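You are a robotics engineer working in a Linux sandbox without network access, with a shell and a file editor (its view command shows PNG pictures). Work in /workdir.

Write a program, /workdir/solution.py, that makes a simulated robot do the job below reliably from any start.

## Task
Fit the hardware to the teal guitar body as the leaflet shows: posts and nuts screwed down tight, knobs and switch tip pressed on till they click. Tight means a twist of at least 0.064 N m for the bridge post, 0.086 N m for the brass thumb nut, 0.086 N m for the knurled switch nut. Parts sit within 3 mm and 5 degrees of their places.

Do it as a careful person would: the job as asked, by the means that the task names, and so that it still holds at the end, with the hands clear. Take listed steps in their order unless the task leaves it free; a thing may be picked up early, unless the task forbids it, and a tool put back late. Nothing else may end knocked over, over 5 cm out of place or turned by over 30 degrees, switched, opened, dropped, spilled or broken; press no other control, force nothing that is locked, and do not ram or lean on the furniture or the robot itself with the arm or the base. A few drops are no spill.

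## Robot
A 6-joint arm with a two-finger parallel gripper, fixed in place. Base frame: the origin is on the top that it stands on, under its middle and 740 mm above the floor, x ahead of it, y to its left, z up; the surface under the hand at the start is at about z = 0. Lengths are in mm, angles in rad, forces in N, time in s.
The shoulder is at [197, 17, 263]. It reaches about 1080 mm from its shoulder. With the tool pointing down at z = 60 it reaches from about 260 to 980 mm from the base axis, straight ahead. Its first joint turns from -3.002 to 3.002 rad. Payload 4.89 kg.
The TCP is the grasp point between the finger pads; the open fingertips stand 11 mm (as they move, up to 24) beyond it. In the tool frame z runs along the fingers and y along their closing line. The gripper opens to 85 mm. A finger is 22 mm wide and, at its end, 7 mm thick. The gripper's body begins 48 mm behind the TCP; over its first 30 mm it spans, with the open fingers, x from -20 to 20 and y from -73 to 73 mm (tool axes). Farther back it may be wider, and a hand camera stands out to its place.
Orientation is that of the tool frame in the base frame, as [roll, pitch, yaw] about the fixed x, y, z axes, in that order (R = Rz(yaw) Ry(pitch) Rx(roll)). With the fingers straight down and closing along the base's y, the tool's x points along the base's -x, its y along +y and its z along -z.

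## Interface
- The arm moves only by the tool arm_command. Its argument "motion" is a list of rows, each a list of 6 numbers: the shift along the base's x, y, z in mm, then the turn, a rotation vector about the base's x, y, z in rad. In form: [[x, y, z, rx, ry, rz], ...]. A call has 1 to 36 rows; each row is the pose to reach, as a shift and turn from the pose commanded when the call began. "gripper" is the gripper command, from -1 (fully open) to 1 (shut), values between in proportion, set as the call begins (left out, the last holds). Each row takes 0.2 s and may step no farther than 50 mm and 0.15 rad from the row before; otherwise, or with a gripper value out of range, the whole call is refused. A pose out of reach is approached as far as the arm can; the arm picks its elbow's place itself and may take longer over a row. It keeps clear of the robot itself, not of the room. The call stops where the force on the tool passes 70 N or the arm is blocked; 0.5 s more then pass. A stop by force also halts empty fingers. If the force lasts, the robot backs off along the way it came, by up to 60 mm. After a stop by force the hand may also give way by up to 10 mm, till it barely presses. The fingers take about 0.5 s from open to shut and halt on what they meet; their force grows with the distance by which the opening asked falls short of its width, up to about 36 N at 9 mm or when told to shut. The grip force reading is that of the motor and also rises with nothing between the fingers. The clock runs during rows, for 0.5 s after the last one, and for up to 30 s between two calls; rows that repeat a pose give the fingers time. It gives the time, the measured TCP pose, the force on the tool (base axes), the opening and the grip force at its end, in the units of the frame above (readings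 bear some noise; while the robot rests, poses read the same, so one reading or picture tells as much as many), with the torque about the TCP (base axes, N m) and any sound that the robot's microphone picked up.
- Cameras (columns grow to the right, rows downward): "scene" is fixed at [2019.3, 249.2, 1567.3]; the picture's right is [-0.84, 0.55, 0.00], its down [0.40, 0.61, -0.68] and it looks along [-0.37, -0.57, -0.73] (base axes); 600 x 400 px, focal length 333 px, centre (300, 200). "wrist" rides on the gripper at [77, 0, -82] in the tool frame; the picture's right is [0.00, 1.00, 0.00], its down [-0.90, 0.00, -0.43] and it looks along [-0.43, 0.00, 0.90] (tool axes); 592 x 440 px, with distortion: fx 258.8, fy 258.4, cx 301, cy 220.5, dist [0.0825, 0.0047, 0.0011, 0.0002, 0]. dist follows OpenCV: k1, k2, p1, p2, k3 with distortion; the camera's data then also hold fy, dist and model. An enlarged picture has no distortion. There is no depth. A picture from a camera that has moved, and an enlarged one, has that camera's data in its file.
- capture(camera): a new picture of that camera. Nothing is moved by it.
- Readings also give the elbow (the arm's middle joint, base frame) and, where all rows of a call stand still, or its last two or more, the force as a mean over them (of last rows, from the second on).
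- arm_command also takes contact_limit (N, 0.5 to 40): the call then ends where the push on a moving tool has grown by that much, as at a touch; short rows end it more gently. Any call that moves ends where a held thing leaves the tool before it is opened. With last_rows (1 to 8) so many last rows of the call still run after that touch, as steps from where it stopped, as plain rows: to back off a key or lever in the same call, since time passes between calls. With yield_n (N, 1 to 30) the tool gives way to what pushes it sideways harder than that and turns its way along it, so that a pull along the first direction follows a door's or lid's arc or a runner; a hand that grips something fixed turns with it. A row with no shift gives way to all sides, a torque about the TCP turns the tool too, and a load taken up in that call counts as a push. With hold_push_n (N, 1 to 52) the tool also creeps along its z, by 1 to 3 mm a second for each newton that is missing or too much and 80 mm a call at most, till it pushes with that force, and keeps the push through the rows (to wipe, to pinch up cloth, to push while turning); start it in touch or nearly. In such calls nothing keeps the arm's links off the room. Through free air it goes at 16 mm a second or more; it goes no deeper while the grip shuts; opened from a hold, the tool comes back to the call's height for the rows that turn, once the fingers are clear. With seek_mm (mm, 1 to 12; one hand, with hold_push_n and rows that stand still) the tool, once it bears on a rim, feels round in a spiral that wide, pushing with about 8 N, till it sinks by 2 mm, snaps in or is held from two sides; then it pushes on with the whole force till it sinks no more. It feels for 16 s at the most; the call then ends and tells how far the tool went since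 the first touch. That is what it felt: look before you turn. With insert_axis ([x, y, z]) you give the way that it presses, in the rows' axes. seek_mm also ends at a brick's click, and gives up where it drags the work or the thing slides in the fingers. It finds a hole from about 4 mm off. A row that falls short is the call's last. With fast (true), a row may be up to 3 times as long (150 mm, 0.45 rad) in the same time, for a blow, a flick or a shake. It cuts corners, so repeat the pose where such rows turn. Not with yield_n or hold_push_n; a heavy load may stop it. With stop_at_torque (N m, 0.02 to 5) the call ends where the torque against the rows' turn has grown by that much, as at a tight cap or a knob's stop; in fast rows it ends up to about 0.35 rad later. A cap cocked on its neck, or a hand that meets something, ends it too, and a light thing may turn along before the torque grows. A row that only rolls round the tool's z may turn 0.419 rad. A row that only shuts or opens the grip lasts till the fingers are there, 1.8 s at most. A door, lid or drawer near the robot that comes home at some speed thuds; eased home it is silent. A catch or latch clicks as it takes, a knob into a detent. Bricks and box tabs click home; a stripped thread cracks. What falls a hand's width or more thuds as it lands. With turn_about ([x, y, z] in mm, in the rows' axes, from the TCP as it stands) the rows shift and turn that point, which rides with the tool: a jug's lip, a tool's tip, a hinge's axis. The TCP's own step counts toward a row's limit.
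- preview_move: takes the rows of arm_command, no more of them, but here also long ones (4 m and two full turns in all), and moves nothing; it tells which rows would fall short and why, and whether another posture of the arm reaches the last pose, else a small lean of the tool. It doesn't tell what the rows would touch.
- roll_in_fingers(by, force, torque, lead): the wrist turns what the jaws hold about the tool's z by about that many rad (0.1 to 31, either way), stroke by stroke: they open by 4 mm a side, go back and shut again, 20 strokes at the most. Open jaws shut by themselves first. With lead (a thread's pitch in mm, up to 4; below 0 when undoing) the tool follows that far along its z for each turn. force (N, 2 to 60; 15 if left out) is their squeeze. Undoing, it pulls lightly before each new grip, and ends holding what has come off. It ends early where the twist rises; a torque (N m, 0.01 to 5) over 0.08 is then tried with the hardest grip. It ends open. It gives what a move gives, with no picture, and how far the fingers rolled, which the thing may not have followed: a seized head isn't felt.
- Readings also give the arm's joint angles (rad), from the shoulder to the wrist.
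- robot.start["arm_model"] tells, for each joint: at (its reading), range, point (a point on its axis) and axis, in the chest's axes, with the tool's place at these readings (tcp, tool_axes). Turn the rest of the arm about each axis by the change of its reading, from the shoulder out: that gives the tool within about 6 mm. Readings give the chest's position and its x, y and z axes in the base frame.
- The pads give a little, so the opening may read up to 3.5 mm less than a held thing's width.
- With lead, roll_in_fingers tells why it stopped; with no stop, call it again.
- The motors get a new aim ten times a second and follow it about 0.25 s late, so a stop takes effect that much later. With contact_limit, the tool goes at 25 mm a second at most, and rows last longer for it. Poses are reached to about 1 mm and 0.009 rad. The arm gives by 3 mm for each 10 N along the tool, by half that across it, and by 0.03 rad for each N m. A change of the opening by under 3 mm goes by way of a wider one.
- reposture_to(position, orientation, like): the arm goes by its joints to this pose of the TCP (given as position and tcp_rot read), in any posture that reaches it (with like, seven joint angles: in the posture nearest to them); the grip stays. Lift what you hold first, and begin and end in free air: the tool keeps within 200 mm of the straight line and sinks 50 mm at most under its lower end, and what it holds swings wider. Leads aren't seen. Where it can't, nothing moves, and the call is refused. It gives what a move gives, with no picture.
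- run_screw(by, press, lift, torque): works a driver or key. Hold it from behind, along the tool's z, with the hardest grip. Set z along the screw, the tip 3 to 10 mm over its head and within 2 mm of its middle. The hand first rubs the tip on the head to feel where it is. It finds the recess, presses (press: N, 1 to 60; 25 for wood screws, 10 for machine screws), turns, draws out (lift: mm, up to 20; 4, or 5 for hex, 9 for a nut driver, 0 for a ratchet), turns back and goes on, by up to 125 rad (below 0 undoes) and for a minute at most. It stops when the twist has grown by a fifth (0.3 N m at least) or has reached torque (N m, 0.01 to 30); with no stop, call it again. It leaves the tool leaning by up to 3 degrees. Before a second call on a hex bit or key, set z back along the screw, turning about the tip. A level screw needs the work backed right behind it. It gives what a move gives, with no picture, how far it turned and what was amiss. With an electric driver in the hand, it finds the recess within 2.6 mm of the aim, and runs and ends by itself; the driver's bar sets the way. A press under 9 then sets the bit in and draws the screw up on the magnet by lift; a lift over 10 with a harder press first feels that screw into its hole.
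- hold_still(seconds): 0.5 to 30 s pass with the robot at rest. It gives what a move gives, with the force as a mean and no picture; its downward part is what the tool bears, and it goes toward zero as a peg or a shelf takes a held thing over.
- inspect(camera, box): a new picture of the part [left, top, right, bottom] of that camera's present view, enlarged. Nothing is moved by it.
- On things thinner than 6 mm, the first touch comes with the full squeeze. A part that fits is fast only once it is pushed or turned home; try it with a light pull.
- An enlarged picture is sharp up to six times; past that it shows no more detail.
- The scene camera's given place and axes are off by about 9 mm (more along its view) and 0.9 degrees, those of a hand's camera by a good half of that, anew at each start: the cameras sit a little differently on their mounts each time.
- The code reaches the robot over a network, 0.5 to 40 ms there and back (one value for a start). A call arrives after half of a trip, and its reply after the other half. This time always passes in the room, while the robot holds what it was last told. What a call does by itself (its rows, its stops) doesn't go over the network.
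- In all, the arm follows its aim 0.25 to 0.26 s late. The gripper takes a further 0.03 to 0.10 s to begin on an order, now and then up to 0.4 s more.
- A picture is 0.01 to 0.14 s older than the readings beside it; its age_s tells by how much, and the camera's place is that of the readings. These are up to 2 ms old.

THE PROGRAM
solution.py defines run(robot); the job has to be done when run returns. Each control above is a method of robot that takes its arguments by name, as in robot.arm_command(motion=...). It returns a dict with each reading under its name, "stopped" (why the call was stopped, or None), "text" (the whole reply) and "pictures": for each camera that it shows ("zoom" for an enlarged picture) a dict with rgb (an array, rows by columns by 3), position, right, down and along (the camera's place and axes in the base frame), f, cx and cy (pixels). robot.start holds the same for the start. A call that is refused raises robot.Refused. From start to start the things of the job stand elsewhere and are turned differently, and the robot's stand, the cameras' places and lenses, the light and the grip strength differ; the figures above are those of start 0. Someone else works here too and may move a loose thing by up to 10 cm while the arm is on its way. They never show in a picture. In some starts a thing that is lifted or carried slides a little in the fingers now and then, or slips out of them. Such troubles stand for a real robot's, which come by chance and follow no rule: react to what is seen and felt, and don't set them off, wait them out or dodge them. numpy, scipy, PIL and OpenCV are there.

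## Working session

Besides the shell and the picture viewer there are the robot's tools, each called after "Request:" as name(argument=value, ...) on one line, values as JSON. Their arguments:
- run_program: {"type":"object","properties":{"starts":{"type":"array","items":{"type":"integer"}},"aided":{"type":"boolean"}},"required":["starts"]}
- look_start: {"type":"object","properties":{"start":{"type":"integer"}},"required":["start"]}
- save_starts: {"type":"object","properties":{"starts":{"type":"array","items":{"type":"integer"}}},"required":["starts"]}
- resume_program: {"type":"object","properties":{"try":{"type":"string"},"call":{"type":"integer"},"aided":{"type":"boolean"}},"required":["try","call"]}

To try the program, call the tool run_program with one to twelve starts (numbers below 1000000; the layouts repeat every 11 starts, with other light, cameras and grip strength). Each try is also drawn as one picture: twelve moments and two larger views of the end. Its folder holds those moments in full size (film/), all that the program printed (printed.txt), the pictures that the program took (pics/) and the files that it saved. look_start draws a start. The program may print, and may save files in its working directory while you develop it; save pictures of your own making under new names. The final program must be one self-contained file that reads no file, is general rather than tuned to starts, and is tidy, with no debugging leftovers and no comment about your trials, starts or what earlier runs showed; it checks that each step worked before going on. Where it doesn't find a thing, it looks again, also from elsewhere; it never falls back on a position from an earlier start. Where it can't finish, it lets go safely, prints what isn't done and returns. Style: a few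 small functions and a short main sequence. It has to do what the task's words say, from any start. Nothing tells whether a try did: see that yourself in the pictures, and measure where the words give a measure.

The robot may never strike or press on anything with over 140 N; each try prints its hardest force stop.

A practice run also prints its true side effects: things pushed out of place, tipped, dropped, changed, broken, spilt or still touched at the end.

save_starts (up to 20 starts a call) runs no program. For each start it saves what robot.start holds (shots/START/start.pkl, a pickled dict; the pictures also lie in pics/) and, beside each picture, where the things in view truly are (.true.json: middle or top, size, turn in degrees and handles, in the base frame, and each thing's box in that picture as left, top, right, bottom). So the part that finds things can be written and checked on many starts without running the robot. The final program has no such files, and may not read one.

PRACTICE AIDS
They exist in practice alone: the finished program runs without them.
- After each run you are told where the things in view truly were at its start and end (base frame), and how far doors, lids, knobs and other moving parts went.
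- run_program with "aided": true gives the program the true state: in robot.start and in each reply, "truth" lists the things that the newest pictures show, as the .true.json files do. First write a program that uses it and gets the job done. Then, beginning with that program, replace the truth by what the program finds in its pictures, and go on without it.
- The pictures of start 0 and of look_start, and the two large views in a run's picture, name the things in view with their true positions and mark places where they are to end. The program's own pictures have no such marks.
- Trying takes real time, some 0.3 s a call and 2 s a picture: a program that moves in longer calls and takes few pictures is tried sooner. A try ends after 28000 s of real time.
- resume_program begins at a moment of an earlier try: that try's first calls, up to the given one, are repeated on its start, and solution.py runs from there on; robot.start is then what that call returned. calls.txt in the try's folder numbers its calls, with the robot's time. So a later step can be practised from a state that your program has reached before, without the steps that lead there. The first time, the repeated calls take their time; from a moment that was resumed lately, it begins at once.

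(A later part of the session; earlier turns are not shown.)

Request:
run_program(starts=[0,1,2,3,4,5,6,7,8,9,10], aided=true)

```text
start 0: the program ran to its end; ended at 56 s after 39 calls; force stops 0; side effects: none; picture: runs/012_start0/film.png
truly, at the start (base frame, mm): black pickup middle [426.0, -169.0, 11.0], turned 95.0 degrees; wide pickup ring middle [313.0, -147.0, 4.0], turned 88.0 degrees; slim white pickup middle [452.0, -58.0, 11.0], turned 97.0 degrees; slim pickup ring middle [341.0, -82.0, 4.0], turned 97.0 degrees; silver pickup middle [425.0, 6.0, 11.0], turned 87.0 degrees; wide pickup ring middle [296.0, -17.0, 4.0], turned 82.0 degrees; saddle bridge middle [423.0, -689.0, 6.0], turned 98.0 degrees; tailpiece middle [397.0, -754.0, 6.0], turned 71.0 degrees; jack cup middle [465.0, -813.0, 13.0], turned 116.0 degrees; switch disc middle [190.0, -116.0, 21.0], turned 86.0 degrees; bridge post middle [154.0, -767.0, 19.0], turned 99.0 degrees; bridge post middle [147.0, -726.0, 19.0], turned 99.0 degrees; brass thumb nut middle [160.0, -809.0, 21.0], turned 99.0 degrees; control knob middle [304.0, -681.0, 8.0], turned 89.0 degrees; control knob middle [233.0, -769.0, 8.0], turned 112.0 degrees; control knob middle [231.0, -822.0, 8.0], turned 54.0 degrees
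truly, at the end (base frame, mm): black pickup middle [426.0, -169.0, 11.0], turned 95.0 degrees; wide pickup ring middle [313.0, -147.0, 4.0], turned 88.0 degrees; slim white pickup middle [452.0, -58.0, 11.0], turned 97.0 degrees; slim pickup ring middle [341.0, -82.0, 4.0], turned 97.0 degrees; silver pickup middle [425.0, 6.0, 11.0], turned 87.0 degrees; wide pickup ring middle [296.0, -17.0, 4.0], turned 82.0 degrees; saddle bridge middle [423.0, -689.0, 6.0], turned 98.0 degrees; tailpiece middle [397.0, -754.0, 6.0], turned 71.0 degrees; switch disc middle [190.0, -116.0, 21.0], turned 86.0 degrees; bridge post middle [154.0, -767.0, 19.0], turned 99.0 degrees; bridge post middle [147.0, -726.0, 19.0], turned 99.0 degrees; brass thumb nut middle [160.0, -809.0, 21.0], turned 99.0 degrees; brass thumb nut middle [167.0, -850.0, 21.0], turned 99.0 degrees; control knob middle [233.0, -769.0, 8.0], turned 112.0 degrees; control knob middle [231.0, -822.0, 8.0], turned 54.0 degrees; knurled switch nut middle [193.0, -68.0, 16.0], turned 86.0 degrees
rough [ 314.99 -481.68    0.  ] 89.99999999999999
body [ 310.33 -479.96    0.06] 89.98386235907402 mount [-1.06 -0.7  -1.86] [ 0.15 -0.43  0.26]
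(-290, 150) True 0.20200126845588434
(-290, -50) True -0.10100012722631885
(390, 100) True 0.2010000162305383
(390, -80) True 0.2020000163068574

start 1: the program ran to its end; ended at 56 s after 39 calls; force stops 0; side effects: none; picture: runs/012_start1/film.png
truly, at the start (base frame, mm): black pickup middle [450.0, -164.0, 11.0], turned 98.0 degrees; wide pickup ring middle [279.0, -172.0, 4.0], turned 76.0 degrees; slim white pickup middle [455.0, -116.0, 11.0], turned 88.0 degrees; slim pickup ring middle [309.0, -81.0, 4.0], turned 92.0 degrees; silver pickup middle [438.0, 11.0, 11.0], turned 108.0 degrees; wide pickup ring middle [292.0, 0.0, 4.0], turned 121.0 degrees; saddle bridge middle [389.0, -696.0, 6.0], turned 111.0 degrees; tailpiece middle [404.0, -746.0, 6.0], turned 93.0 degrees; teal guitar body middle [312.0, -429.0, 35.0], turned 90.0 degrees; switch parts holder middle [181.0, -77.0, 12.0], turned 89.0 degrees
truly, at the end (base frame, mm): black pickup middle [450.0, -164.0, 11.0], turned 98.0 degrees; wide pickup ring middle [279.0, -172.0, 4.0], turned 76.0 degrees; slim white pickup middle [455.0, -116.0, 11.0], turned 88.0 degrees; slim pickup ring middle [309.0, -81.0, 4.0], turned 92.0 degrees; silver pickup middle [438.0, 11.0, 11.0], turned 108.0 degrees; wide pickup ring middle [292.0, 0.0, 4.0], turned 121.0 degrees; saddle bridge middle [389.0, -696.0, 6.0], turned 111.0 degrees; tailpiece middle [404.0, -746.0, 6.0], turned 93.0 degrees; switch disc middle [181.0, -119.0, 21.0], turned 89.0 degrees; bridge post middle [126.0, -752.0, 19.0], turned 66.0 degrees; bridge post middle [141.0, -713.0, 19.0], turned 66.0 degrees; brass thumb nut middle [113.0, -792.0, 21.0], turned 70.0 degrees; brass thumb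 nut middle [99.0, -832.0, 21.0], turned 71.0 degrees; control knob middle [261.0, -702.0, 8.0], turned 54.0 degrees; control knob middle [208.0, -673.0, 8.0], turned 117.0 degrees; control knob middle [237.0, -833.0, 8.0], turned 79.0 degrees
rough [ 306.79 -485.68    0.  ] 89.99999999999999
body [ 310.22 -479.87   -0.1 ] 89.99394296198153 mount [ 2.2   1.98 -5.67] [0.53 0.35 0.12]
(-290, 150) True 0.20200126845588434
(-290, -50) True -0.1010006473912916
(390, 100) True 0.19900303066193775
(390, -80) True 0.19900003403283748

start 2: the program ran to its end; ended at 59 s after 42 calls; force stops 0; side effects: none; picture: runs/012_start2/film.png
truly, at the start (base frame, mm): black pickup middle [435.0, -162.0, 11.0], turned 91.0 degrees; wide pickup ring middle [287.0, -148.0, 4.0], turned 95.0 degrees; slim white pickup middle [436.0, -97.0, 11.0], turned 78.0 degrees; slim pickup ring middle [301.0, -68.0, 4.0], turned 110.0 degrees; silver pickup middle [450.0, -10.0, 11.0], turned 107.0 degrees; wide pickup ring middle [326.0, 19.0, 4.0], turned 107.0 degrees; saddle bridge middle [422.0, -677.0, 6.0], turned 72.0 degrees; tailpiece middle [394.0, -755.0, 6.0], turned 70.0 degrees; teal guitar body middle [312.0, -429.0, 35.0], turned 90.0 degrees
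truly, at the end (base frame, mm): black pickup middle [435.0, -162.0, 11.0], turned 91.0 degrees; wide pickup ring middle [287.0, -148.0, 4.0], turned 95.0 degrees; slim white pickup middle [436.0, -97.0, 11.0], turned 78.0 degrees; slim pickup ring middle [301.0, -68.0, 4.0], turned 110.0 degrees; silver pickup middle [450.0, -10.0, 11.0], turned 107.0 degrees; wide pickup ring middle [326.0, 19.0, 4.0], turned 107.0 degrees; saddle bridge middle [422.0, -677.0, 6.0], turned 72.0 degrees; tailpiece middle [394.0, -755.0, 6.0], turned 70.0 degrees; jack cup middle [426.0, -851.0, 13.0], turned 68.0 degrees; switch disc middle [165.0, -112.0, 21.0], turned 76.0 degrees; bridge post middle [106.0, -748.0, 19.0], turned 110.0 degrees; bridge post middle [91.0, -708.0, 19.0], turned 110.0 degrees; brass thumb nut middle [121.0, -787.0, 21.0], turned 110.0 degrees; brass thumb nut middle [135.0, -826.0, 21.0], turned 110.0 degrees; control knob middle [246.0, -690.0, 8.0], turned 103.0 degrees; knurled switch nut middle [177.0, -66.0, 16.0], turned 76.0 degrees
rough [ 302.79 -477.58    0.  ] 89.99999999999999
body [ 310.31 -479.99   -0.22] 90.2396939261926 mount [ 1.5   5.11 -7.15] [-0.36 -0.01  0.11]
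(-290, 150) True 0.19700708612004547
(-290, -50) True -0.09900012474033455
(390, 100) True 0.20200024927891377
(390, -80) True 0.19900303066193778

start 3: the program crashed; ended at 37 s after 22 calls; force stops 0; side effects: none; picture: runs/012_start3/film.png
truly, at the start (base frame, mm): black pickup middle [424.0, -172.0, 11.0], turned 107.0 degrees; wide pickup ring middle [323.0, -151.0, 3.0], turned 93.0 degrees; slim white pickup middle [408.0, -83.0, 11.0], turned 82.0 degrees; slim pickup ring middle [308.0, -68.0, 3.0], turned 101.0 degrees; silver pickup middle [427.0, 7.0, 11.0], turned 67.0 degrees; wide pickup ring middle [314.0, 8.0, 3.0], turned 77.0 degrees; saddle bridge middle [402.0, -674.0, 6.0], turned 105.0 degrees; tailpiece middle [393.0, -736.0, 6.0], turned 79.0 degrees; teal guitar body middle [312.0, -429.0, 34.0], turned 90.0 degrees; switch parts holder middle [191.0, -81.0, 12.0], turned 117.0 degrees
truly, at the end (base frame, mm): black pickup middle [424.0, -172.0, 11.0], turned 107.0 degrees; wide pickup ring middle [323.0, -151.0, 3.0], turned 93.0 degrees; slim white pickup middle [408.0, -83.0, 11.0], turned 82.0 degrees; silver pickup middle [427.0, 7.0, 11.0], turned 67.0 degrees; wide pickup ring middle [314.0, 8.0, 3.0], turned 77.0 degrees; saddle bridge middle [402.0, -674.0, 6.0], turned 105.0 degrees; tailpiece middle [393.0, -736.0, 6.0], turned 79.0 degrees; jack cup middle [471.0, -790.0, 12.0], turned 102.0 degrees; bridge post middle [128.0, -741.0, 19.0], turned 112.0 degrees; bridge post middle [113.0, -702.0, 19.0], turned 112.0 degrees; brass thumb nut middle [144.0, -780.0, 21.0], turned 112.0 degrees; brass thumb nut middle [160.0, -818.0, 21.0], turned 112.0 degrees; control knob middle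 [248.0, -688.0, 8.0], turned 66.0 degrees; control knob middle [251.0, -741.0, 8.0], turned 72.0 degrees; control knob middle [402.0, -810.0, 8.0], turned 87.0 degrees; teal guitar body middle [312.0, -429.0, 34.0], turned 90.0 degrees
rough [ 306.66 -265.41    0.  ] -87.99999999999999
Traceback (most recent call last):
  File "solution.py", line 485, in run
    try: _run(robot)
         ~~~~^^^^^^^
  File "solution.py", line 455, in run
    body=calibrate(arm,body); d=inv(m0)@arm.mount
  File "solution.py", line 434, in calibrate
    raise Trouble("the body's marks were not seen from enough sides")
<run_path>.Trouble: the body's marks were not seen from enough sides

start 4: the program ran to its end; ended at 57 s after 40 calls; force stops 0; side effects: none; picture: runs/012_start4/film.png
truly, at the start (base frame, mm): black pickup middle [199.0, 404.0, 11.0], turned -172.0 degrees; wide pickup ring middle [226.0, 281.0, 4.0], turned -179.0 degrees; slim white pickup middle [130.0, 392.0, 11.0], turned -169.0 degrees; silver pickup middle [50.0, 389.0, 11.0], turned -163.0 degrees; saddle bridge middle [744.0, 350.0, 6.0], turned -180.0 degrees; tailpiece middle [806.0, 346.0, 6.0], turned 168.0 degrees; jack cup middle [905.0, 347.0, 13.0], turned -172.0 degrees; bridge post middle [689.0, 57.0, 19.0], turned -177.0 degrees; bridge post middle [647.0, 55.0, 19.0], turned -177.0 degrees; control knob middle [727.0, 270.0, 8.0], turned -174.0 degrees; control knob middle [808.0, 196.0, 8.0], turned 162.0 degrees; control knob middle [870.0, 208.0, 8.0], turned 173.0 degrees; teal guitar body middle [479.0, 262.0, 35.0], turned 180.0 degrees
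truly, at the end (base frame, mm): black pickup middle [199.0, 404.0, 11.0], turned -172.0 degrees; wide pickup ring middle [226.0, 281.0, 4.0], turned -179.0 degrees; slim white pickup middle [130.0, 392.0, 11.0], turned -169.0 degrees; slim pickup ring middle [119.0, 288.0, 4.0], turned 178.0 degrees; silver pickup middle [50.0, 389.0, 11.0], turned -163.0 degrees; wide pickup ring middle [42.0, 267.0, 4.0], turned -176.0 degrees; saddle bridge middle [744.0, 350.0, 6.0], turned -180.0 degrees; tailpiece middle [806.0, 346.0, 6.0], turned 168.0 degrees; jack cup middle [905.0, 347.0, 13.0], turned -172.0 degrees; switch disc middle [181.0, 157.0, 21.0], turned -175.0 degrees; bridge post middle [689.0, 57.0, 19.0], turned -177.0 degrees; bridge post middle [647.0, 55.0, 19.0], turned -177.0 degrees; brass thumb nut middle [730.0, 59.0, 21.0], turned -177.0 degrees; brass thumb nut middle [772.0, 61.0, 21.0], turned -177.0 degrees; control knob middle [727.0, 270.0, 8.0], turned -174.0 degrees; control knob middle [749.0, 157.0, 8.0], turned -153.0 degrees
rough [523.11 253.75   0.  ] 180.0
body [530.23 259.95  -0.06] -179.81244280863652 mount [0.84 5.15 2.63] [-0.29 -0.21 -0.62]
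(-290, 150) True 0.20100126251928355
(-290, -50) True -0.10100001761715438
(390, 100) True 0.4970000347714458
(390, -80) True 0.2020002492789138

start 5: the program crashed; ended at 5 s after 3 calls; force stops 0; side effects: none; picture: runs/012_start5/film.png
truly, at the start (base frame, mm): black pickup middle [442.0, -141.0, 11.0], turned 88.0 degrees; wide pickup ring middle [341.0, -180.0, 3.0], turned 95.0 degrees; slim white pickup middle [427.0, -67.0, 11.0], turned 109.0 degrees; slim pickup ring middle [302.0, -93.0, 3.0], turned 88.0 degrees; silver pickup middle [430.0, 0.0, 11.0], turned 96.0 degrees; wide pickup ring middle [310.0, -24.0, 3.0], turned 99.0 degrees; saddle bridge middle [419.0, -669.0, 6.0], turned 99.0 degrees; tailpiece middle [425.0, -730.0, 6.0], turned 92.0 degrees; jack cup middle [385.0, -870.0, 12.0], turned 120.0 degrees; switch disc middle [200.0, -135.0, 21.0], turned 95.0 degrees; bridge post middle [126.0, -733.0, 19.0], turned 76.0 degrees; bridge post middle [138.0, -693.0, 19.0], turned 80.0 degrees; brass thumb nut middle [112.0, -773.0, 21.0], turned 73.0 degrees; brass thumb nut middle [100.0, -813.0, 21.0], turned 72.0 degrees; control knob middle [235.0, -702.0, 8.0], turned 76.0 degrees; control knob middle [312.0, -731.0, 8.0], turned 63.0 degrees
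truly, at the end (base frame, mm): black pickup middle [442.0, -141.0, 11.0], turned 88.0 degrees; slim white pickup middle [427.0, -67.0, 11.0], turned 109.0 degrees; silver pickup middle [430.0, 0.0, 11.0], turned 96.0 degrees; wide pickup ring middle [310.0, -24.0, 3.0], turned 99.0 degrees; saddle bridge middle [419.0, -669.0, 6.0], turned 99.0 degrees; tailpiece middle [425.0, -730.0, 6.0], turned 92.0 degrees; jack cup middle [385.0, -870.0, 12.0], turned 120.0 degrees; bridge post middle [126.0, -733.0, 19.0], turned 76.0 degrees; bridge post middle [138.0, -693.0, 19.0], turned 80.0 degrees; brass thumb nut middle [112.0, -773.0, 21.0], turned 73.0 degrees; brass thumb nut middle [100.0, -813.0, 21.0], turned 72.0 degrees; control knob middle [235.0, -702.0, 8.0], turned 76.0 degrees; control knob middle [312.0, -731.0, 8.0], turned 63.0 degrees; control knob middle [357.0, -795.0, 8.0], turned 66.0 degrees; control knob middle [261.0, -792.0, 8.0], turned 62.0 degrees; leaflet middle [20.0, -534.0, 133.0], turned 84.0 degrees
Traceback (most recent call last):
  File "solution.py", line 485, in run
    try: _run(robot)
         ~~~~^^^^^^^
  File "solution.py", line 454, in run
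    body=find_body(arm); print('rough',body[:3,3],np.degrees(yaw_of(body)))
  File "solution.py", line 402, in find_body
    shot = arm.look(spot, 480, 2000)
  File "solution.py", line 389, in look
    self.move(*way)
    ~~~~~~~~~^^^^^^
  File "solution.py", line 363, in move
    raise Trouble(f"a move ended early ({reply['stopped'] or 'out of reach'})")
<run_path>.Trouble: a move ended early (out of reach)

start 6: the program ran to its end; ended at 55 s after 39 calls; force stops 0; side effects: none; picture: runs/012_start6/film.png
truly, at the start (base frame, mm): black pickup middle [451.0, -165.0, 11.0], turned 103.0 degrees; wide pickup ring middle [315.0, -178.0, 4.0], turned 80.0 degrees; slim white pickup middle [433.0, -105.0, 11.0], turned 81.0 degrees; slim pickup ring middle [313.0, -102.0, 4.0], turned 113.0 degrees; silver pickup middle [410.0, -11.0, 11.0], turned 101.0 degrees; wide pickup ring middle [293.0, -22.0, 4.0], turned 92.0 degrees; saddle bridge middle [387.0, -684.0, 6.0], turned 99.0 degrees; tailpiece middle [403.0, -756.0, 6.0], turned 109.0 degrees; switch disc middle [174.0, -118.0, 21.0], turned 74.0 degrees; bridge post middle [233.0, -751.0, 19.0], turned 77.0 degrees; bridge post middle [243.0, -710.0, 19.0], turned 77.0 degrees; control knob middle [314.0, -689.0, 8.0], turned 87.0 degrees; control knob middle [317.0, -742.0, 8.0], turned 92.0 degrees; control knob middle [306.0, -791.0, 8.0], turned 88.0 degrees; knurled switch nut middle [188.0, -72.0, 16.0], turned 74.0 degrees; switch tip middle [200.0, -31.0, 21.0], turned 74.0 degrees
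truly, at the end (base frame, mm): black pickup middle [451.0, -165.0, 11.0], turned 103.0 degrees; wide pickup ring middle [315.0, -178.0, 4.0], turned 80.0 degrees; slim white pickup middle [433.0, -105.0, 11.0], turned 81.0 degrees; slim pickup ring middle [313.0, -102.0, 4.0], turned 113.0 degrees; silver pickup middle [410.0, -11.0, 11.0], turned 101.0 degrees; wide pickup ring middle [293.0, -22.0, 4.0], turned 92.0 degrees; saddle bridge middle [387.0, -684.0, 6.0], turned 99.0 degrees; tailpiece middle [403.0, -756.0, 6.0], turned 109.0 degrees; switch disc middle [174.0, -118.0, 21.0], turned 74.0 degrees; bridge post middle [233.0, -751.0, 19.0], turned 77.0 degrees; bridge post middle [243.0, -710.0, 19.0], turned 77.0 degrees; brass thumb nut middle [224.0, -792.0, 21.0], turned 77.0 degrees; brass thumb nut middle [214.0, -833.0, 21.0], turned 77.0 degrees; control knob middle [314.0, -689.0, 8.0], turned 87.0 degrees; control knob middle [309.0, -877.0, 8.0], turned 82.0 degrees; knurled switch nut middle [188.0, -72.0, 16.0], turned 74.0 degrees
rough [ 306.79 -477.78    0.  ] 89.99999999999999
body [ 310.34 -480.03   -0.2 ] 90.35755941257362 mount [ 1.47  1.13 12.34] [ 0.1  -0.04 -0.52]
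(-290, 150) True 0.2000000341946617
(-290, -50) True -0.10500001830477668
(390, 100) True 0.2040012803138405
(390, -80) True 0.20300127438741114

start 7: the program crashed; ended at 6 s after 4 calls; force stops 0; side effects: none; picture: runs/012_start7/film.png
truly, at the start (base frame, mm): black pickup middle [432.0, -172.0, 11.0], turned 93.0 degrees; wide pickup ring middle [304.0, -157.0, 4.0], turned 105.0 degrees; slim white pickup middle [421.0, -95.0, 11.0], turned 57.0 degrees; slim pickup ring middle [301.0, -89.0, 4.0], turned 85.0 degrees; silver pickup middle [446.0, 13.0, 11.0], turned 79.0 degrees; wide pickup ring middle [334.0, 6.0, 4.0], turned 104.0 degrees; saddle bridge middle [435.0, -683.0, 6.0], turned 89.0 degrees; tailpiece middle [393.0, -723.0, 6.0], turned 89.0 degrees; bridge post middle [206.0, -731.0, 19.0], turned 96.0 degrees; bridge post middle [202.0, -689.0, 19.0], turned 96.0 degrees; brass thumb nut middle [211.0, -772.0, 21.0], turned 96.0 degrees; brass thumb nut middle [215.0, -814.0, 21.0], turned 96.0 degrees; control knob middle [340.0, -667.0, 8.0], turned 106.0 degrees; control knob middle [289.0, -801.0, 8.0], turned 108.0 degrees; control knob middle [343.0, -852.0, 8.0], turned 79.0 degrees; leaflet middle [-4.0, -498.0, 133.0], turned 77.0 degrees
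truly, at the end (base frame, mm): black pickup middle [432.0, -172.0, 11.0], turned 93.0 degrees; wide pickup ring middle [304.0, -157.0, 4.0], turned 105.0 degrees; slim white pickup middle [421.0, -95.0, 11.0], turned 57.0 degrees; slim pickup ring middle [301.0, -89.0, 4.0], turned 85.0 degrees; silver pickup middle [446.0, 13.0, 11.0], turned 79.0 degrees; wide pickup ring middle [334.0, 6.0, 4.0], turned 104.0 degrees; saddle bridge middle [435.0, -683.0, 6.0], turned 89.0 degrees; tailpiece middle [393.0, -723.0, 6.0], turned 89.0 degrees; jack cup middle [443.0, -855.0, 13.0], turned 120.0 degrees; bridge post middle [206.0, -731.0, 19.0], turned 96.0 degrees; bridge post middle [202.0, -689.0, 19.0], turned 96.0 degrees; control knob middle [340.0, -667.0, 8.0], turned 106.0 degrees; control knob middle [296.0, -739.0, 8.0], turned 79.0 degrees; control knob middle [289.0, -801.0, 8.0], turned 108.0 degrees; control knob middle [343.0, -852.0, 8.0], turned 79.0 degrees; leaflet middle [-4.0, -498.0, 133.0], turned 77.0 degrees
Traceback (most recent call last):
  File "solution.py", line 485, in run
    try: _run(robot)
         ~~~~^^^^^^^
  File "solution.py", line 454, in run
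    body=find_body(arm); print('rough',body[:3,3],np.degrees(yaw_of(body)))
  File "solution.py", line 402, in find_body
    shot = arm.look(spot, 480, 2000)
  File "solution.py", line 389, in look
    self.move(*way)
    ~~~~~~~~~^^^^^^
  File "solution.py", line 363, in move
    raise Trouble(f"a move ended early ({reply['stopped'] or 'out of reach'})")
<run_path>.Trouble: a move ended early (stopped in row 17: the arm was blocked; the commanded pose is now the measured one)

start 8: the program ran to its end; ended at 56 s after 40 calls; force stops 0; side effects: none; picture: runs/012_start8/film.png
truly, at the start (base frame, mm): black pickup middle [227.0, 377.0, 11.0], turned -164.0 degrees; wide pickup ring middle [199.0, 267.0, 4.0], turned 172.0 degrees; slim white pickup middle [124.0, 388.0, 11.0], turned -154.0 degrees; slim pickup ring middle [140.0, 260.0, 4.0], turned 180.0 degrees; silver pickup middle [42.0, 387.0, 11.0], turned -148.0 degrees; wide pickup ring middle [65.0, 268.0, 4.0], turned -142.0 degrees; saddle bridge middle [724.0, 394.0, 6.0], turned -173.0 degrees; tailpiece middle [791.0, 363.0, 6.0], turned 164.0 degrees; jack cup middle [889.0, 387.0, 13.0], turned 179.0 degrees; bridge post middle [752.0, 129.0, 19.0], turned 165.0 degrees; control knob middle [904.0, 297.0, 8.0], turned -154.0 degrees
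truly, at the end (base frame, mm): black pickup middle [227.0, 377.0, 11.0], turned -164.0 degrees; wide pickup ring middle [199.0, 267.0, 4.0], turned 172.0 degrees; slim white pickup middle [124.0, 388.0, 11.0], turned -154.0 degrees; slim pickup ring middle [140.0, 260.0, 4.0], turned 180.0 degrees; silver pickup middle [42.0, 387.0, 11.0], turned -148.0 degrees; wide pickup ring middle [65.0, 268.0, 4.0], turned -142.0 degrees; tailpiece middle [791.0, 363.0, 6.0], turned 164.0 degrees; jack cup middle [889.0, 387.0, 13.0], turned 179.0 degrees; switch disc middle [193.0, 169.0, 21.0], turned -178.0 degrees; bridge post middle [793.0, 117.0, 19.0], turned 165.0 degrees; bridge post middle [752.0, 129.0, 19.0], turned 165.0 degrees; brass thumb nut middle [833.0, 106.0, 21.0], turned 165.0 degrees; brass thumb nut middle [874.0, 95.0, 21.0], turned 165.0 degrees; control knob middle [720.0, 285.0, 8.0], turned 170.0 degrees; control knob middle [726.0, 217.0, 8.0], turned -178.0 degrees; control knob middle [798.0, 248.0, 8.0], turned 166.0 degrees
rough [535.01 261.85   0.  ] 180.0
body [529.95 259.71  -0.33] 179.65152070914132 mount [ 1.48 -2.81 -0.93] [0.09 0.44 0.29]
(-290, 150) True 0.20100003435634917
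(-290, -50) True -0.09900012474033457
(390, 100) True 0.49700910796124276
(390, -80) True 0.20000024694458038

start 9: the program ran to its end; ended at 54 s after 39 calls; force stops 0; side effects: none; picture: runs/012_start9/film.png
truly, at the start (base frame, mm): black pickup middle [418.0, -177.0, 11.0], turned 80.0 degrees; wide pickup ring middle [310.0, -162.0, 4.0], turned 90.0 degrees; slim white pickup middle [455.0, -79.0, 11.0], turned 75.0 degrees; slim pickup ring middle [343.0, -100.0, 4.0], turned 87.0 degrees; silver pickup middle [411.0, -20.0, 11.0], turned 97.0 degrees; wide pickup ring middle [310.0, -18.0, 4.0], turned 90.0 degrees; saddle bridge middle [443.0, -684.0, 6.0], turned 79.0 degrees; tailpiece middle [424.0, -734.0, 6.0], turned 92.0 degrees; jack cup middle [401.0, -798.0, 13.0], turned 108.0 degrees; bridge post middle [221.0, -775.0, 19.0], turned 82.0 degrees; bridge post middle [227.0, -733.0, 19.0], turned 82.0 degrees; brass thumb nut middle [216.0, -817.0, 21.0], turned 82.0 degrees; brass thumb nut middle [211.0, -858.0, 21.0], turned 82.0 degrees; control knob middle [323.0, -689.0, 8.0], turned 66.0 degrees; control knob middle [297.0, -736.0, 8.0], turned 99.0 degrees; control knob middle [342.0, -803.0, 8.0], turned 118.0 degrees
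truly, at the end (base frame, mm): black pickup middle [418.0, -177.0, 11.0], turned 80.0 degrees; wide pickup ring middle [310.0, -162.0, 4.0], turned 90.0 degrees; slim white pickup middle [455.0, -79.0, 11.0], turned 75.0 degrees; slim pickup ring middle [343.0, -100.0, 4.0], turned 87.0 degrees; silver pickup middle [411.0, -20.0, 11.0], turned 97.0 degrees; wide pickup ring middle [310.0, -18.0, 4.0], turned 90.0 degrees; saddle bridge middle [443.0, -684.0, 6.0], turned 79.0 degrees; tailpiece middle [424.0, -734.0, 6.0], turned 92.0 degrees; switch disc middle [215.0, -107.0, 21.0], turned 108.0 degrees; bridge post middle [221.0, -775.0, 19.0], turned 82.0 degrees; bridge post middle [227.0, -733.0, 19.0], turned 82.0 degrees; brass thumb nut middle [216.0, -817.0, 21.0], turned 82.0 degrees; brass thumb nut middle [211.0, -858.0, 21.0], turned 82.0 degrees; control knob middle [297.0, -736.0, 8.0], turned 99.0 degrees; control knob middle [342.0, -803.0, 8.0], turned 118.0 degrees; control knob middle [292.0, -812.0, 8.0], turned 85.0 degrees
rough [ 310.89 -485.58    0.  ] 89.99999999999999
body [ 310.2  -479.84   -0.14] 89.97057046863205 mount [-3.09 -1.02 -2.45] [ 0.37  0.53 -0.07]
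(-290, 150) True 0.19900715424159723
(-290, -50) True -0.09800359484096922
(390, 100) True 0.19700123872261702
(390, -80) True 0.20000125657763268

start 10: the program ran to its end; ended at 55 s after 39 calls; force stops 0; side effects: none; picture: runs/012_start10/film.png
truly, at the start (base frame, mm): black pickup middle [446.0, -185.0, 11.0], turned 82.0 degrees; wide pickup ring middle [301.0, -181.0, 4.0], turned 96.0 degrees; slim white pickup middle [454.0, -67.0, 11.0], turned 104.0 degrees; slim pickup ring middle [293.0, -76.0, 4.0], turned 68.0 degrees; silver pickup middle [447.0, 8.0, 11.0], turned 76.0 degrees; wide pickup ring middle [309.0, 9.0, 4.0], turned 90.0 degrees; saddle bridge middle [408.0, -665.0, 6.0], turned 89.0 degrees; tailpiece middle [390.0, -740.0, 6.0], turned 88.0 degrees; jack cup middle [367.0, -816.0, 13.0], turned 65.0 degrees; control knob middle [247.0, -667.0, 8.0], turned 86.0 degrees; control knob middle [369.0, -701.0, 8.0], turned 90.0 degrees; teal guitar body middle [312.0, -429.0, 35.0], turned 90.0 degrees
truly, at the end (base frame, mm): black pickup middle [446.0, -185.0, 11.0], turned 82.0 degrees; wide pickup ring middle [301.0, -181.0, 4.0], turned 96.0 degrees; slim white pickup middle [454.0, -67.0, 11.0], turned 104.0 degrees; slim pickup ring middle [293.0, -76.0, 4.0], turned 68.0 degrees; silver pickup middle [447.0, 8.0, 11.0], turned 76.0 degrees; wide pickup ring middle [309.0, 9.0, 4.0], turned 90.0 degrees; saddle bridge middle [408.0, -665.0, 6.0], turned 89.0 degrees; tailpiece middle [390.0, -740.0, 6.0], turned 88.0 degrees; jack cup middle [367.0, -816.0, 13.0], turned 65.0 degrees; switch disc middle [198.0, -89.0, 21.0], turned 112.0 degrees; bridge post middle [252.0, -781.0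, 19.0], turned 84.0 degrees; bridge post middle [257.0, -739.0, 19.0], turned 84.0 degrees; brass thumb nut middle [248.0, -822.0, 21.0], turned 84.0 degrees; brass thumb nut middle [244.0, -864.0, 21.0], turned 84.0 degrees; control knob middle [247.0, -667.0, 8.0], turned 86.0 degrees; control knob middle [369.0, -701.0, 8.0], turned 90.0 degrees
rough [ 302.69 -477.68    0.  ] 89.99999999999999
body [ 310.32 -480.     -0.22] 90.38382845350391 mount [-0.2   3.35 12.35] [ 0.28  0.36 -0.61]
(-290, 150) True 0.19900024577592967
(-290, -50) True -0.10000001744507091
(390, 100) True 0.19900024577592973
(390, -80) True 0.19700123872261704
```

```bash
cd /workdir && ls && wc -l src/*.py && cat src/a_shapes.py src/b_vision.py
```

```text
cal0.pkl
cal0.py
cal1.pkl
cal1.py
devlib.py
e1.py
hook.py
m2.py
m3.py
m4.py
m5.py
meas.py
mont.py
ortho.py
ov.py
ov2.py
pics
runs
shots
show.py
solution.py
src
start0
v
  169 src/a_shapes.py
  123 src/b_vision.py
  101 src/c_arm.py
   58 src/d_body.py
  451 total
"""Fit the hardware to the teal guitar body, in the order of the leaflet.

Every thing is known by its edges. The hand camera is calibrated on the body, the loose parts are
looked for around it, and each part is measured before it is gripped, in the fingers and on its seat.
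Lengths are in mm, angles in rad, poses are 4 x 4 matrices. The hand's frame has its origin at the TCP,
z up along the fingers, y along their closing line and the camera on its -x side.
"""
from dataclasses import dataclass, field
from itertools import product

import cv2
import numpy as np
from numpy.linalg import inv, norm
from scipy.optimize import least_squares
from scipy.spatial.transform import Rotation

X, Y, Z, ROLL, PITCH, YAW = range(6)
FLAT = (X, Y, YAW)


class Trouble(Exception):
    """A step did not work."""


# ---------------------------------------------------------------- geometry

def frame(at=(0, 0, 0), yaw=0.0, tilt=0.0):
    pose = np.eye(4)
    pose[:3, :3] = Rotation.from_euler("ZY", [yaw, tilt]).as_matrix()
    pose[:3, 3] = at
    return pose


def nudge(change):
    """The pose of a shift and a rotation vector."""
    pose = frame(change[:3])
    pose[:3, :3] = Rotation.from_rotvec(change[3:]).as_matrix()
    return pose


def carry(pose, points):
    return np.asarray(points) @ pose[:3, :3].T + pose[:3, 3]


def raised(pose, by):
    return frame((0, 0, by)) @ pose


def yaw_of(pose):
    return np.arctan2(-pose[0, 1], pose[1, 1])


def tilt_of(pose):
    return np.arctan2(-pose[2, 0], pose[2, 2])


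def wrap(angle, period=2 * np.pi):
    return (angle + period / 2) % period - period / 2


# ---------------------------------------------------------------- the things

# An edge point is a row: place, outward normal, and when it shows. A RIM always shows, a FOOT
# where its wall faces the camera, and SKIN where the line of sight grazes it.
RIM, FOOT, SKIN = range(3)


def trace(corners, z, shows=RIM):
    """Edge points spread evenly along a closed level polygon that runs anticlockwise."""
    corners = np.vstack([corners, corners[:1]])
    run = np.r_[0, np.cumsum(norm(np.diff(corners, axis=0), axis=1))]
    count = int(np.clip(run[-1], 24, 300))
    steps = (np.arange(count) + 0.5) * run[-1] / count
    xy = np.c_[np.interp(steps, run, corners[:, 0]), np.interp(steps, run, corners[:, 1])]
    ahead = np.roll(xy, -1, axis=0) - np.roll(xy, 1, axis=0)
    normal = ahead[:, ::-1] * (1, -1) / norm(ahead, axis=1, keepdims=True)
    return np.c_[xy, np.full(count, z), normal, np.zeros(count), np.full(count, shows)]


def slab(half_x, half_y, corner, z, at=(0, 0), shows=RIM):
    turn = (np.arange(96) + 0.5) * np.pi / 48
    way = np.c_[np.cos(turn), np.sin(turn)]
    return trace(way * corner + np.sign(way) * (half_x - corner, half_y - corner) + at, z, shows)


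def circle(radius, z, at=(0, 0), shows=RIM):
    return slab(radius, radius, radius, z, at, shows)


def dome(radius, z):
    """The skin of an upright cylinder that ends in a half ball about height z."""
    turn, rise = (a.ravel() for a in np.meshgrid(np.radians(np.arange(0, 360, 2)), np.radians(np.arange(0, 90, 3))))
    ball = np.c_[np.cos(turn) * np.cos(rise), np.sin(turn) * np.cos(rise), np.sin(rise)]
    walls = [np.c_[ball[:180] * radius + (0, 0, h), ball[:180]] for h in np.arange(1, z, 1.0)]
    skin = np.vstack([np.c_[ball * radius + (0, 0, z), ball]] + walls)
    return np.c_[skin, np.full(len(skin), SKIN)]


def poles(rows):
    return [circle(2.35, 22, (x, y)) for x in range(-25, 26, 10) for y in rows]


@dataclass(eq=False)
class Kind:
    """A kind of thing. Its frame stands in the middle of its underside, x along its length."""
    name: str
    size: tuple             # length, width, height
    face: float             # height of the face by which it is recognised
    edges: np.ndarray
    grip: float = 0.0       # height of the fingertips when they hold it
    rest: float = 0.0       # height at which it waits on its holder

    def __post_init__(self):
        self.edges = np.vstack(self.edges)
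        self.round = self.size[0] == self.size[1]


POST = Kind("bridge post", (18, 18, 30), 18, [circle(8.4, 18), circle(1.1, 30), circle(8.9, 12.3, shows=FOOT)],
            grip=13, rest=4)
THUMB_NUT = Kind("brass thumb nut", (16, 16, 10), 10, [circle(7.3, 10), circle(3.75, 10), circle(7.9, 0.5, shows=FOOT)],
                 grip=2, rest=16)
TAILPIECE = Kind("tailpiece", (101, 19, 12), 11.5, [slab(49.8, 8.8, 8.8, 11.2), circle(3.43, 12, (-41, 0)),
                                                    circle(3.43, 12, (41, 0))], grip=2.5)
BRIDGE = Kind("saddle bridge", (88, 13, 12.5), 9.3, [slab(43.3, 6.3, 6.3, 9.2), circle(2.42, 9.4, (-37, 0)),
                                                     circle(2.42, 9.4, (37, 0))], grip=2)
JACK_CUP = Kind("jack cup", (29, 29, 25.4), 25, [circle(3.25, 24.2), circle(9, 24.2), circle(9.95, 25.4),
                                                 circle(13.45, 25.4), circle(14.4, 24.4, shows=FOOT)], grip=20)
DISC = Kind("switch disc", (33, 33, 2), 2, [circle(16.4, 2), circle(6.45, 2)], grip=-3, rest=20)
SWITCH_NUT = Kind("switch nut", (20, 20, 8), 8, [circle(9.3, 8), circle(6.75, 8), circle(9.9, 0.4, shows=FOOT)],
                  grip=1.5, rest=12)
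TIP = Kind("switch tip", (9, 9, 17), 12.5, [dome(4.5, 12.5), circle(4.3, 0.3, shows=FOOT)], grip=4, rest=12)
KNOB = Kind("control knob", (24, 24, 16), 16, [circle(7.73, 16.1), circle(11.75, 0.4, shows=FOOT)], grip=4)
SILVER_PICKUP = Kind("silver pickup", (70, 38, 22), 21.5, [slab(34.4, 18.4, 2.5, 21)] + poles((-9.4, 9.4)), grip=11.5)
BLACK_PICKUP = Kind("black pickup", (70, 38, 22), 21.5, [slab(34.7, 18.8, 2.9, 20.1)] + poles((-9.4, 9.4)), grip=11.5)
SLIM_PICKUP = Kind("slim white pickup", (70, 18, 22), 21.5, [slab(34.65, 8.7, 7.9, 21.5)] + poles((0,)), grip=11.5)
WIDE_RING = Kind("wide pickup ring", (88, 46, 7), 7, [slab(43.6, 22.9, 2.9, 7), slab(35.6, 19.6, 3.1, 7)]
                 + [circle(1.3, 7, at) for at in product((-40, 40), (-17, 17))], grip=1.2)
SLIM_RING = Kind("slim pickup ring", (88, 26, 7), 7, [slab(43.6, 12.95, 2.9, 7), slab(35.6, 9.65, 6.1, 7)]
                 + [circle(1.3, 7, (x, 0)) for x in (-40, 40)], grip=1.2)
POST_HOLDER = Kind("post holder", (176, 48, 16), 16, [slab(87.5, 23.5, 4, 15.7)])
SWITCH_HOLDER = Kind("switch parts holder", (140, 48, 12), 12, [slab(69.5, 23.5, 4, 11.7)])

# The body's frame stands on the table under the middle of the two bushings, x toward the neck.
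TOP = 42.0
BUSHINGS = [(0, 37), (0, -37)]
STUDS = [(-46, 41), (-46, -41)]
POTS = [(-86, -104), (-34, -118), (18, -106), (65, -82)]
JACK, SWITCH = (-114, -52), (186, 80)
CAVITIES = [(50, 0), (105, 0), (160, 0)]
OUTLINE = np.array([
    (-130, -118), (-114, -134), (-104, -140), (-82, -151), (-57, -156), (-22, -156), (2, -152), (32, -140),
    (80, -113), (106, -104), (120, -104), (136, -106), (186, -124), (199, -125), (212, -122), (224, -113),
    (230, -101), (231, -93), (225, -62), (228, -52), (231, -46), (241, -36), (254, -29), (254, 35), (253, 54),
    (248, 74), (243, 87), (234, 100), (218, 113), (197, 120), (176, 120), (124, 105), (102, 104), (80, 109),
    (16, 140), (-24, 151), (-55, 151), (-74, 148), (-94, 140), (-109, 130), (-116, 124), (-126, 110), (-130, 98),
    (-132, 78), (-126, 46), (-124, 23), (-132, 2), (-151, -35), (-154, -47), (-154, -73), (-144, -99)], float)
MARKS = {
    **{at: np.vstack([circle(6.4, 44, at), circle(4.26, 44, at)]) for at in BUSHINGS},
    **{at: np.vstack([circle(6.38, 45.9, at), circle(2, 64, at)]) for at in STUDS},
    **{at: np.vstack([circle(7.3, 42.55, at), circle(2, 56.2, at)]) for at in POTS},
    JACK: circle(11.2, TOP, JACK),
    SWITCH: np.vstack([circle(5, 52, SWITCH), circle(1.1, 68.7, SWITCH), circle(6, 51, SWITCH, FOOT)]),
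    CAVITIES[0]: slab(19.55, 35.55, 3.2, TOP, CAVITIES[0]),
    CAVITIES[1]: slab(9.55, 35.55, 6.2, TOP, CAVITIES[1]),
    CAVITIES[2]: slab(19.55, 35.55, 3.2, TOP, CAVITIES[2]),
}
BODY = Kind("guitar body", (410, 309, TOP), TOP, [trace(OUTLINE, TOP)] + [MARKS[at][::3] for at in CAVITIES + [JACK]])


# ---------------------------------------------------------------- seeing

class Shot:
    """A picture without distortion, and the pose of the camera that took it."""

    def __init__(self, picture, pose):
        self.rgb = cv2.GaussianBlur(picture["rgb"].astype(np.float32), (0, 0), 0.7)
        self.f, self.centre = picture["f"], np.array([picture["cx"], picture["cy"]])
        self.pose = pose

    def pixels(self, points):
        seen = (points - self.pose[:3, 3]) @ self.pose[:3, :3]
        return seen[..., :2] / np.maximum(seen[..., 2:], 1.0) * self.f + self.centre

    def covers(self, pixels, margin=3):
        return ((pixels > margin) & (pixels < np.array(self.rgb.shape[1::-1]) - margin)).all(axis=-1)

    def sample(self, pixels):
        return cv2.remap(self.rgb, pixels.astype(np.float32), None, cv2.INTER_CUBIC, borderMode=cv2.BORDER_REPLICATE)


def showing(edges, pose, shot):
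    """The edge points that the camera can see, and the direction of the edge at each."""
    sight = carry(inv(pose), shot.pose[:3, 3]) - edges[:, :3]
    sight /= norm(sight, axis=1, keepdims=True)
    facing, shows = (sight * edges[:, 3:6]).sum(axis=1), edges[:, 6]
    along = np.cross(edges[:, 3:6], np.where(shows[:, None] == SKIN, sight, (0, 0, 1)))
    keep = (shows == RIM) | (shows == FOOT) & (facing > 0.05) | (shows == SKIN) & (abs(facing) < 0.012)
    return edges[keep, :3], along[keep]


def edge_gaps(shot, points, along, window):
    """For each point: its normal in the picture, and how far along it, in pixels, the nearest strong edge
    lies (NaN for none). Also the pixels to a mm."""
    at = shot.pixels(points)
    normal = (shot.pixels(points + 0.01 * along) - at)[:, ::-1] * (1, -1)
    normal /= norm(normal, axis=1, keepdims=True) + 1e-12
    scale = shot.f / np.median((points - shot.pose[:3, 3]) @ shot.pose[:3, 2])
    reach = max(window * scale, 1.5)
    steps = np.arange(-np.ceil(reach) - 1, np.ceil(reach) + 1.1, 0.5)
    sideways = normal[:, None, ::-1] * (1, -1)
    line = at[:, None] + steps[:, None] * normal[:, None]
    profile = sum(shot.sample(line + k * sideways) for k in (-1, 0, 1)) / 3
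    slope, steps = norm(profile[:, 2:] - profile[:, :-2], axis=2), steps[1:-1]
    before, peak, after = slope[:, :-2], slope[:, 1:-1], slope[:, 2:]
    merit = peak * (peak >= before) * (peak > after) * np.exp(-0.5 * (steps[1:-1] / reach) ** 2)
    best = np.arange(len(at)), merit.argmax(axis=1)
    bend = np.minimum(before[best] - 2 * peak[best] + after[best], -1e-6)
    gap = steps[1:-1][best[1]] + 0.25 * (before[best] - after[best]) / bend
    return normal, np.where((merit[best] > 2.5) & shot.covers(at), gap, np.nan), scale


def fit(shot, edges, pose, free=FLAT, window=1.5, trust=3.0):
    """Move the pose along its free axes till the edges lie on those of the picture, which may be up to
    `window` mm off. Where the picture leaves it open, the pose stays within about `trust` mm of the guess.
    Returns the pose and the share of the edge points that the picture bears out."""
    unit = np.array([1, 1, 1, 0.03, 0.03, 0.03])[:, None] * np.eye(6)
    axes, moved = unit[list(free)], np.zeros(len(free))
    for reach in [*np.geomspace(window, 0.3, 6), 0.3, 0.3]:
        points, along = showing(edges, pose, shot)
        normal, gap, scale = edge_gaps(shot, carry(pose, points), along @ pose[:3, :3].T, reach)
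        good = np.isfinite(gap)
        if good.sum() < 8:
            return pose, 0.0
        points, normal, gap = points[good], normal[good], gap[good]
        here = shot.pixels(carry(pose, points))
        slopes = np.array([((shot.pixels(carry(pose @ nudge(0.01 * axis), points)) - here) * normal).sum(axis=1)
                           for axis in axes]).T / 0.01
        step, hold = np.zeros(len(free)), (2 / trust) ** 2
        for _ in range(6):
            weight = 1 / (1 + ((gap - slopes @ step) / max(0.3 * reach * scale, 0.5)) ** 2)
            step = np.linalg.solve(slopes.T * weight @ slopes + hold * np.eye(len(free)),
                                   slopes.T @ (weight * gap) - hold * moved)
        pose, moved = pose @ nudge(step @ axes), moved + step
    return pose, support(shot, edges, pose)


def support(shot, edges, pose):
    points, along = showing(edges, pose, shot)
    points = carry(pose, points)
    _, gap, scale = edge_gaps(shot, points, along @ pose[:3, :3].T, 0.8)
    inside = shot.covers(shot.pixels(points)).sum()
    return (abs(gap) < max(0.25 * scale, 0.8)).sum() / max(inside, 0.5 * len(points))


def grain(image):
    """The direction of the edges in an image, with the angle doubled and the strength capped."""
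    across, down = cv2.Sobel(image, -1, 1, 0, scale=1 / 8), cv2.Sobel(image, -1, 0, 1, scale=1 / 8)
    xx, yy, xy = ((a * b).sum(axis=2) for a, b in ((across, across), (down, down), (across, down)))
    return cv2.GaussianBlur(np.dstack([xx - yy, 2 * xy]) / (xx + yy + 30)[..., None], (0, 0), 0.8)


def search(shot, kind, guess, reach, yaws, step, count=1):
    """The best rough poses of a kind within `reach` of the guess, in its plane, turned by any of the yaws."""
    edges = kind.edges[(kind.edges[:, 6] != FOOT) & (abs(kind.edges[:, 2] - kind.face) < 2.5)]
    if (edges[:, 6] == SKIN).any():
        edges = circle(kind.size[0] / 2, kind.face)
    radius = int(norm(edges[:, :2], axis=1).max() / step) + 2
    line = np.arange(-int(reach / step) - radius, int(reach / step) + radius + 1) * step
    plane = np.dstack([*np.meshgrid(line, line), np.full((len(line), len(line)), kind.face)])
    pixels = shot.pixels(carry(guess, plane))
    picture = grain(shot.sample(pixels)) * shot.covers(pixels)[..., None].astype(np.float32)
    scores = []
    for yaw in yaws:
        spots = np.round(carry(frame(yaw=yaw), edges[:, :3])[:, :2] / step).astype(int) + radius
        double = 2 * (np.arctan2(edges[:, 4], edges[:, 3]) + yaw)
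        stencil = np.zeros((2 * radius + 1, 2 * radius + 1, 2), np.float32)
        np.add.at(stencil, (spots[:, 1], spots[:, 0]), np.c_[np.cos(double), np.sin(double)] / len(edges))
        scores.append(cv2.matchTemplate(picture, stencil, cv2.TM_CCORR))
    best, turn = np.max(scores, axis=0), np.argmax(scores, axis=0)
    found = []
    for _ in range(count):
        row, column = np.unravel_index(best.argmax(), best.shape)
        shift = line[column + radius], line[row + radius], 0
        found.append((guess @ frame(shift, yaws[turn[row, column]]), float(best[row, column])))
        cv2.circle(best, (int(column), int(row)), int(0.6 * kind.size[1] / step), -1, -1)
    return found


def colour(shot, pose, points):
    return np.median(shot.sample(shot.pixels(carry(pose, points))[None])[0], axis=0)
```

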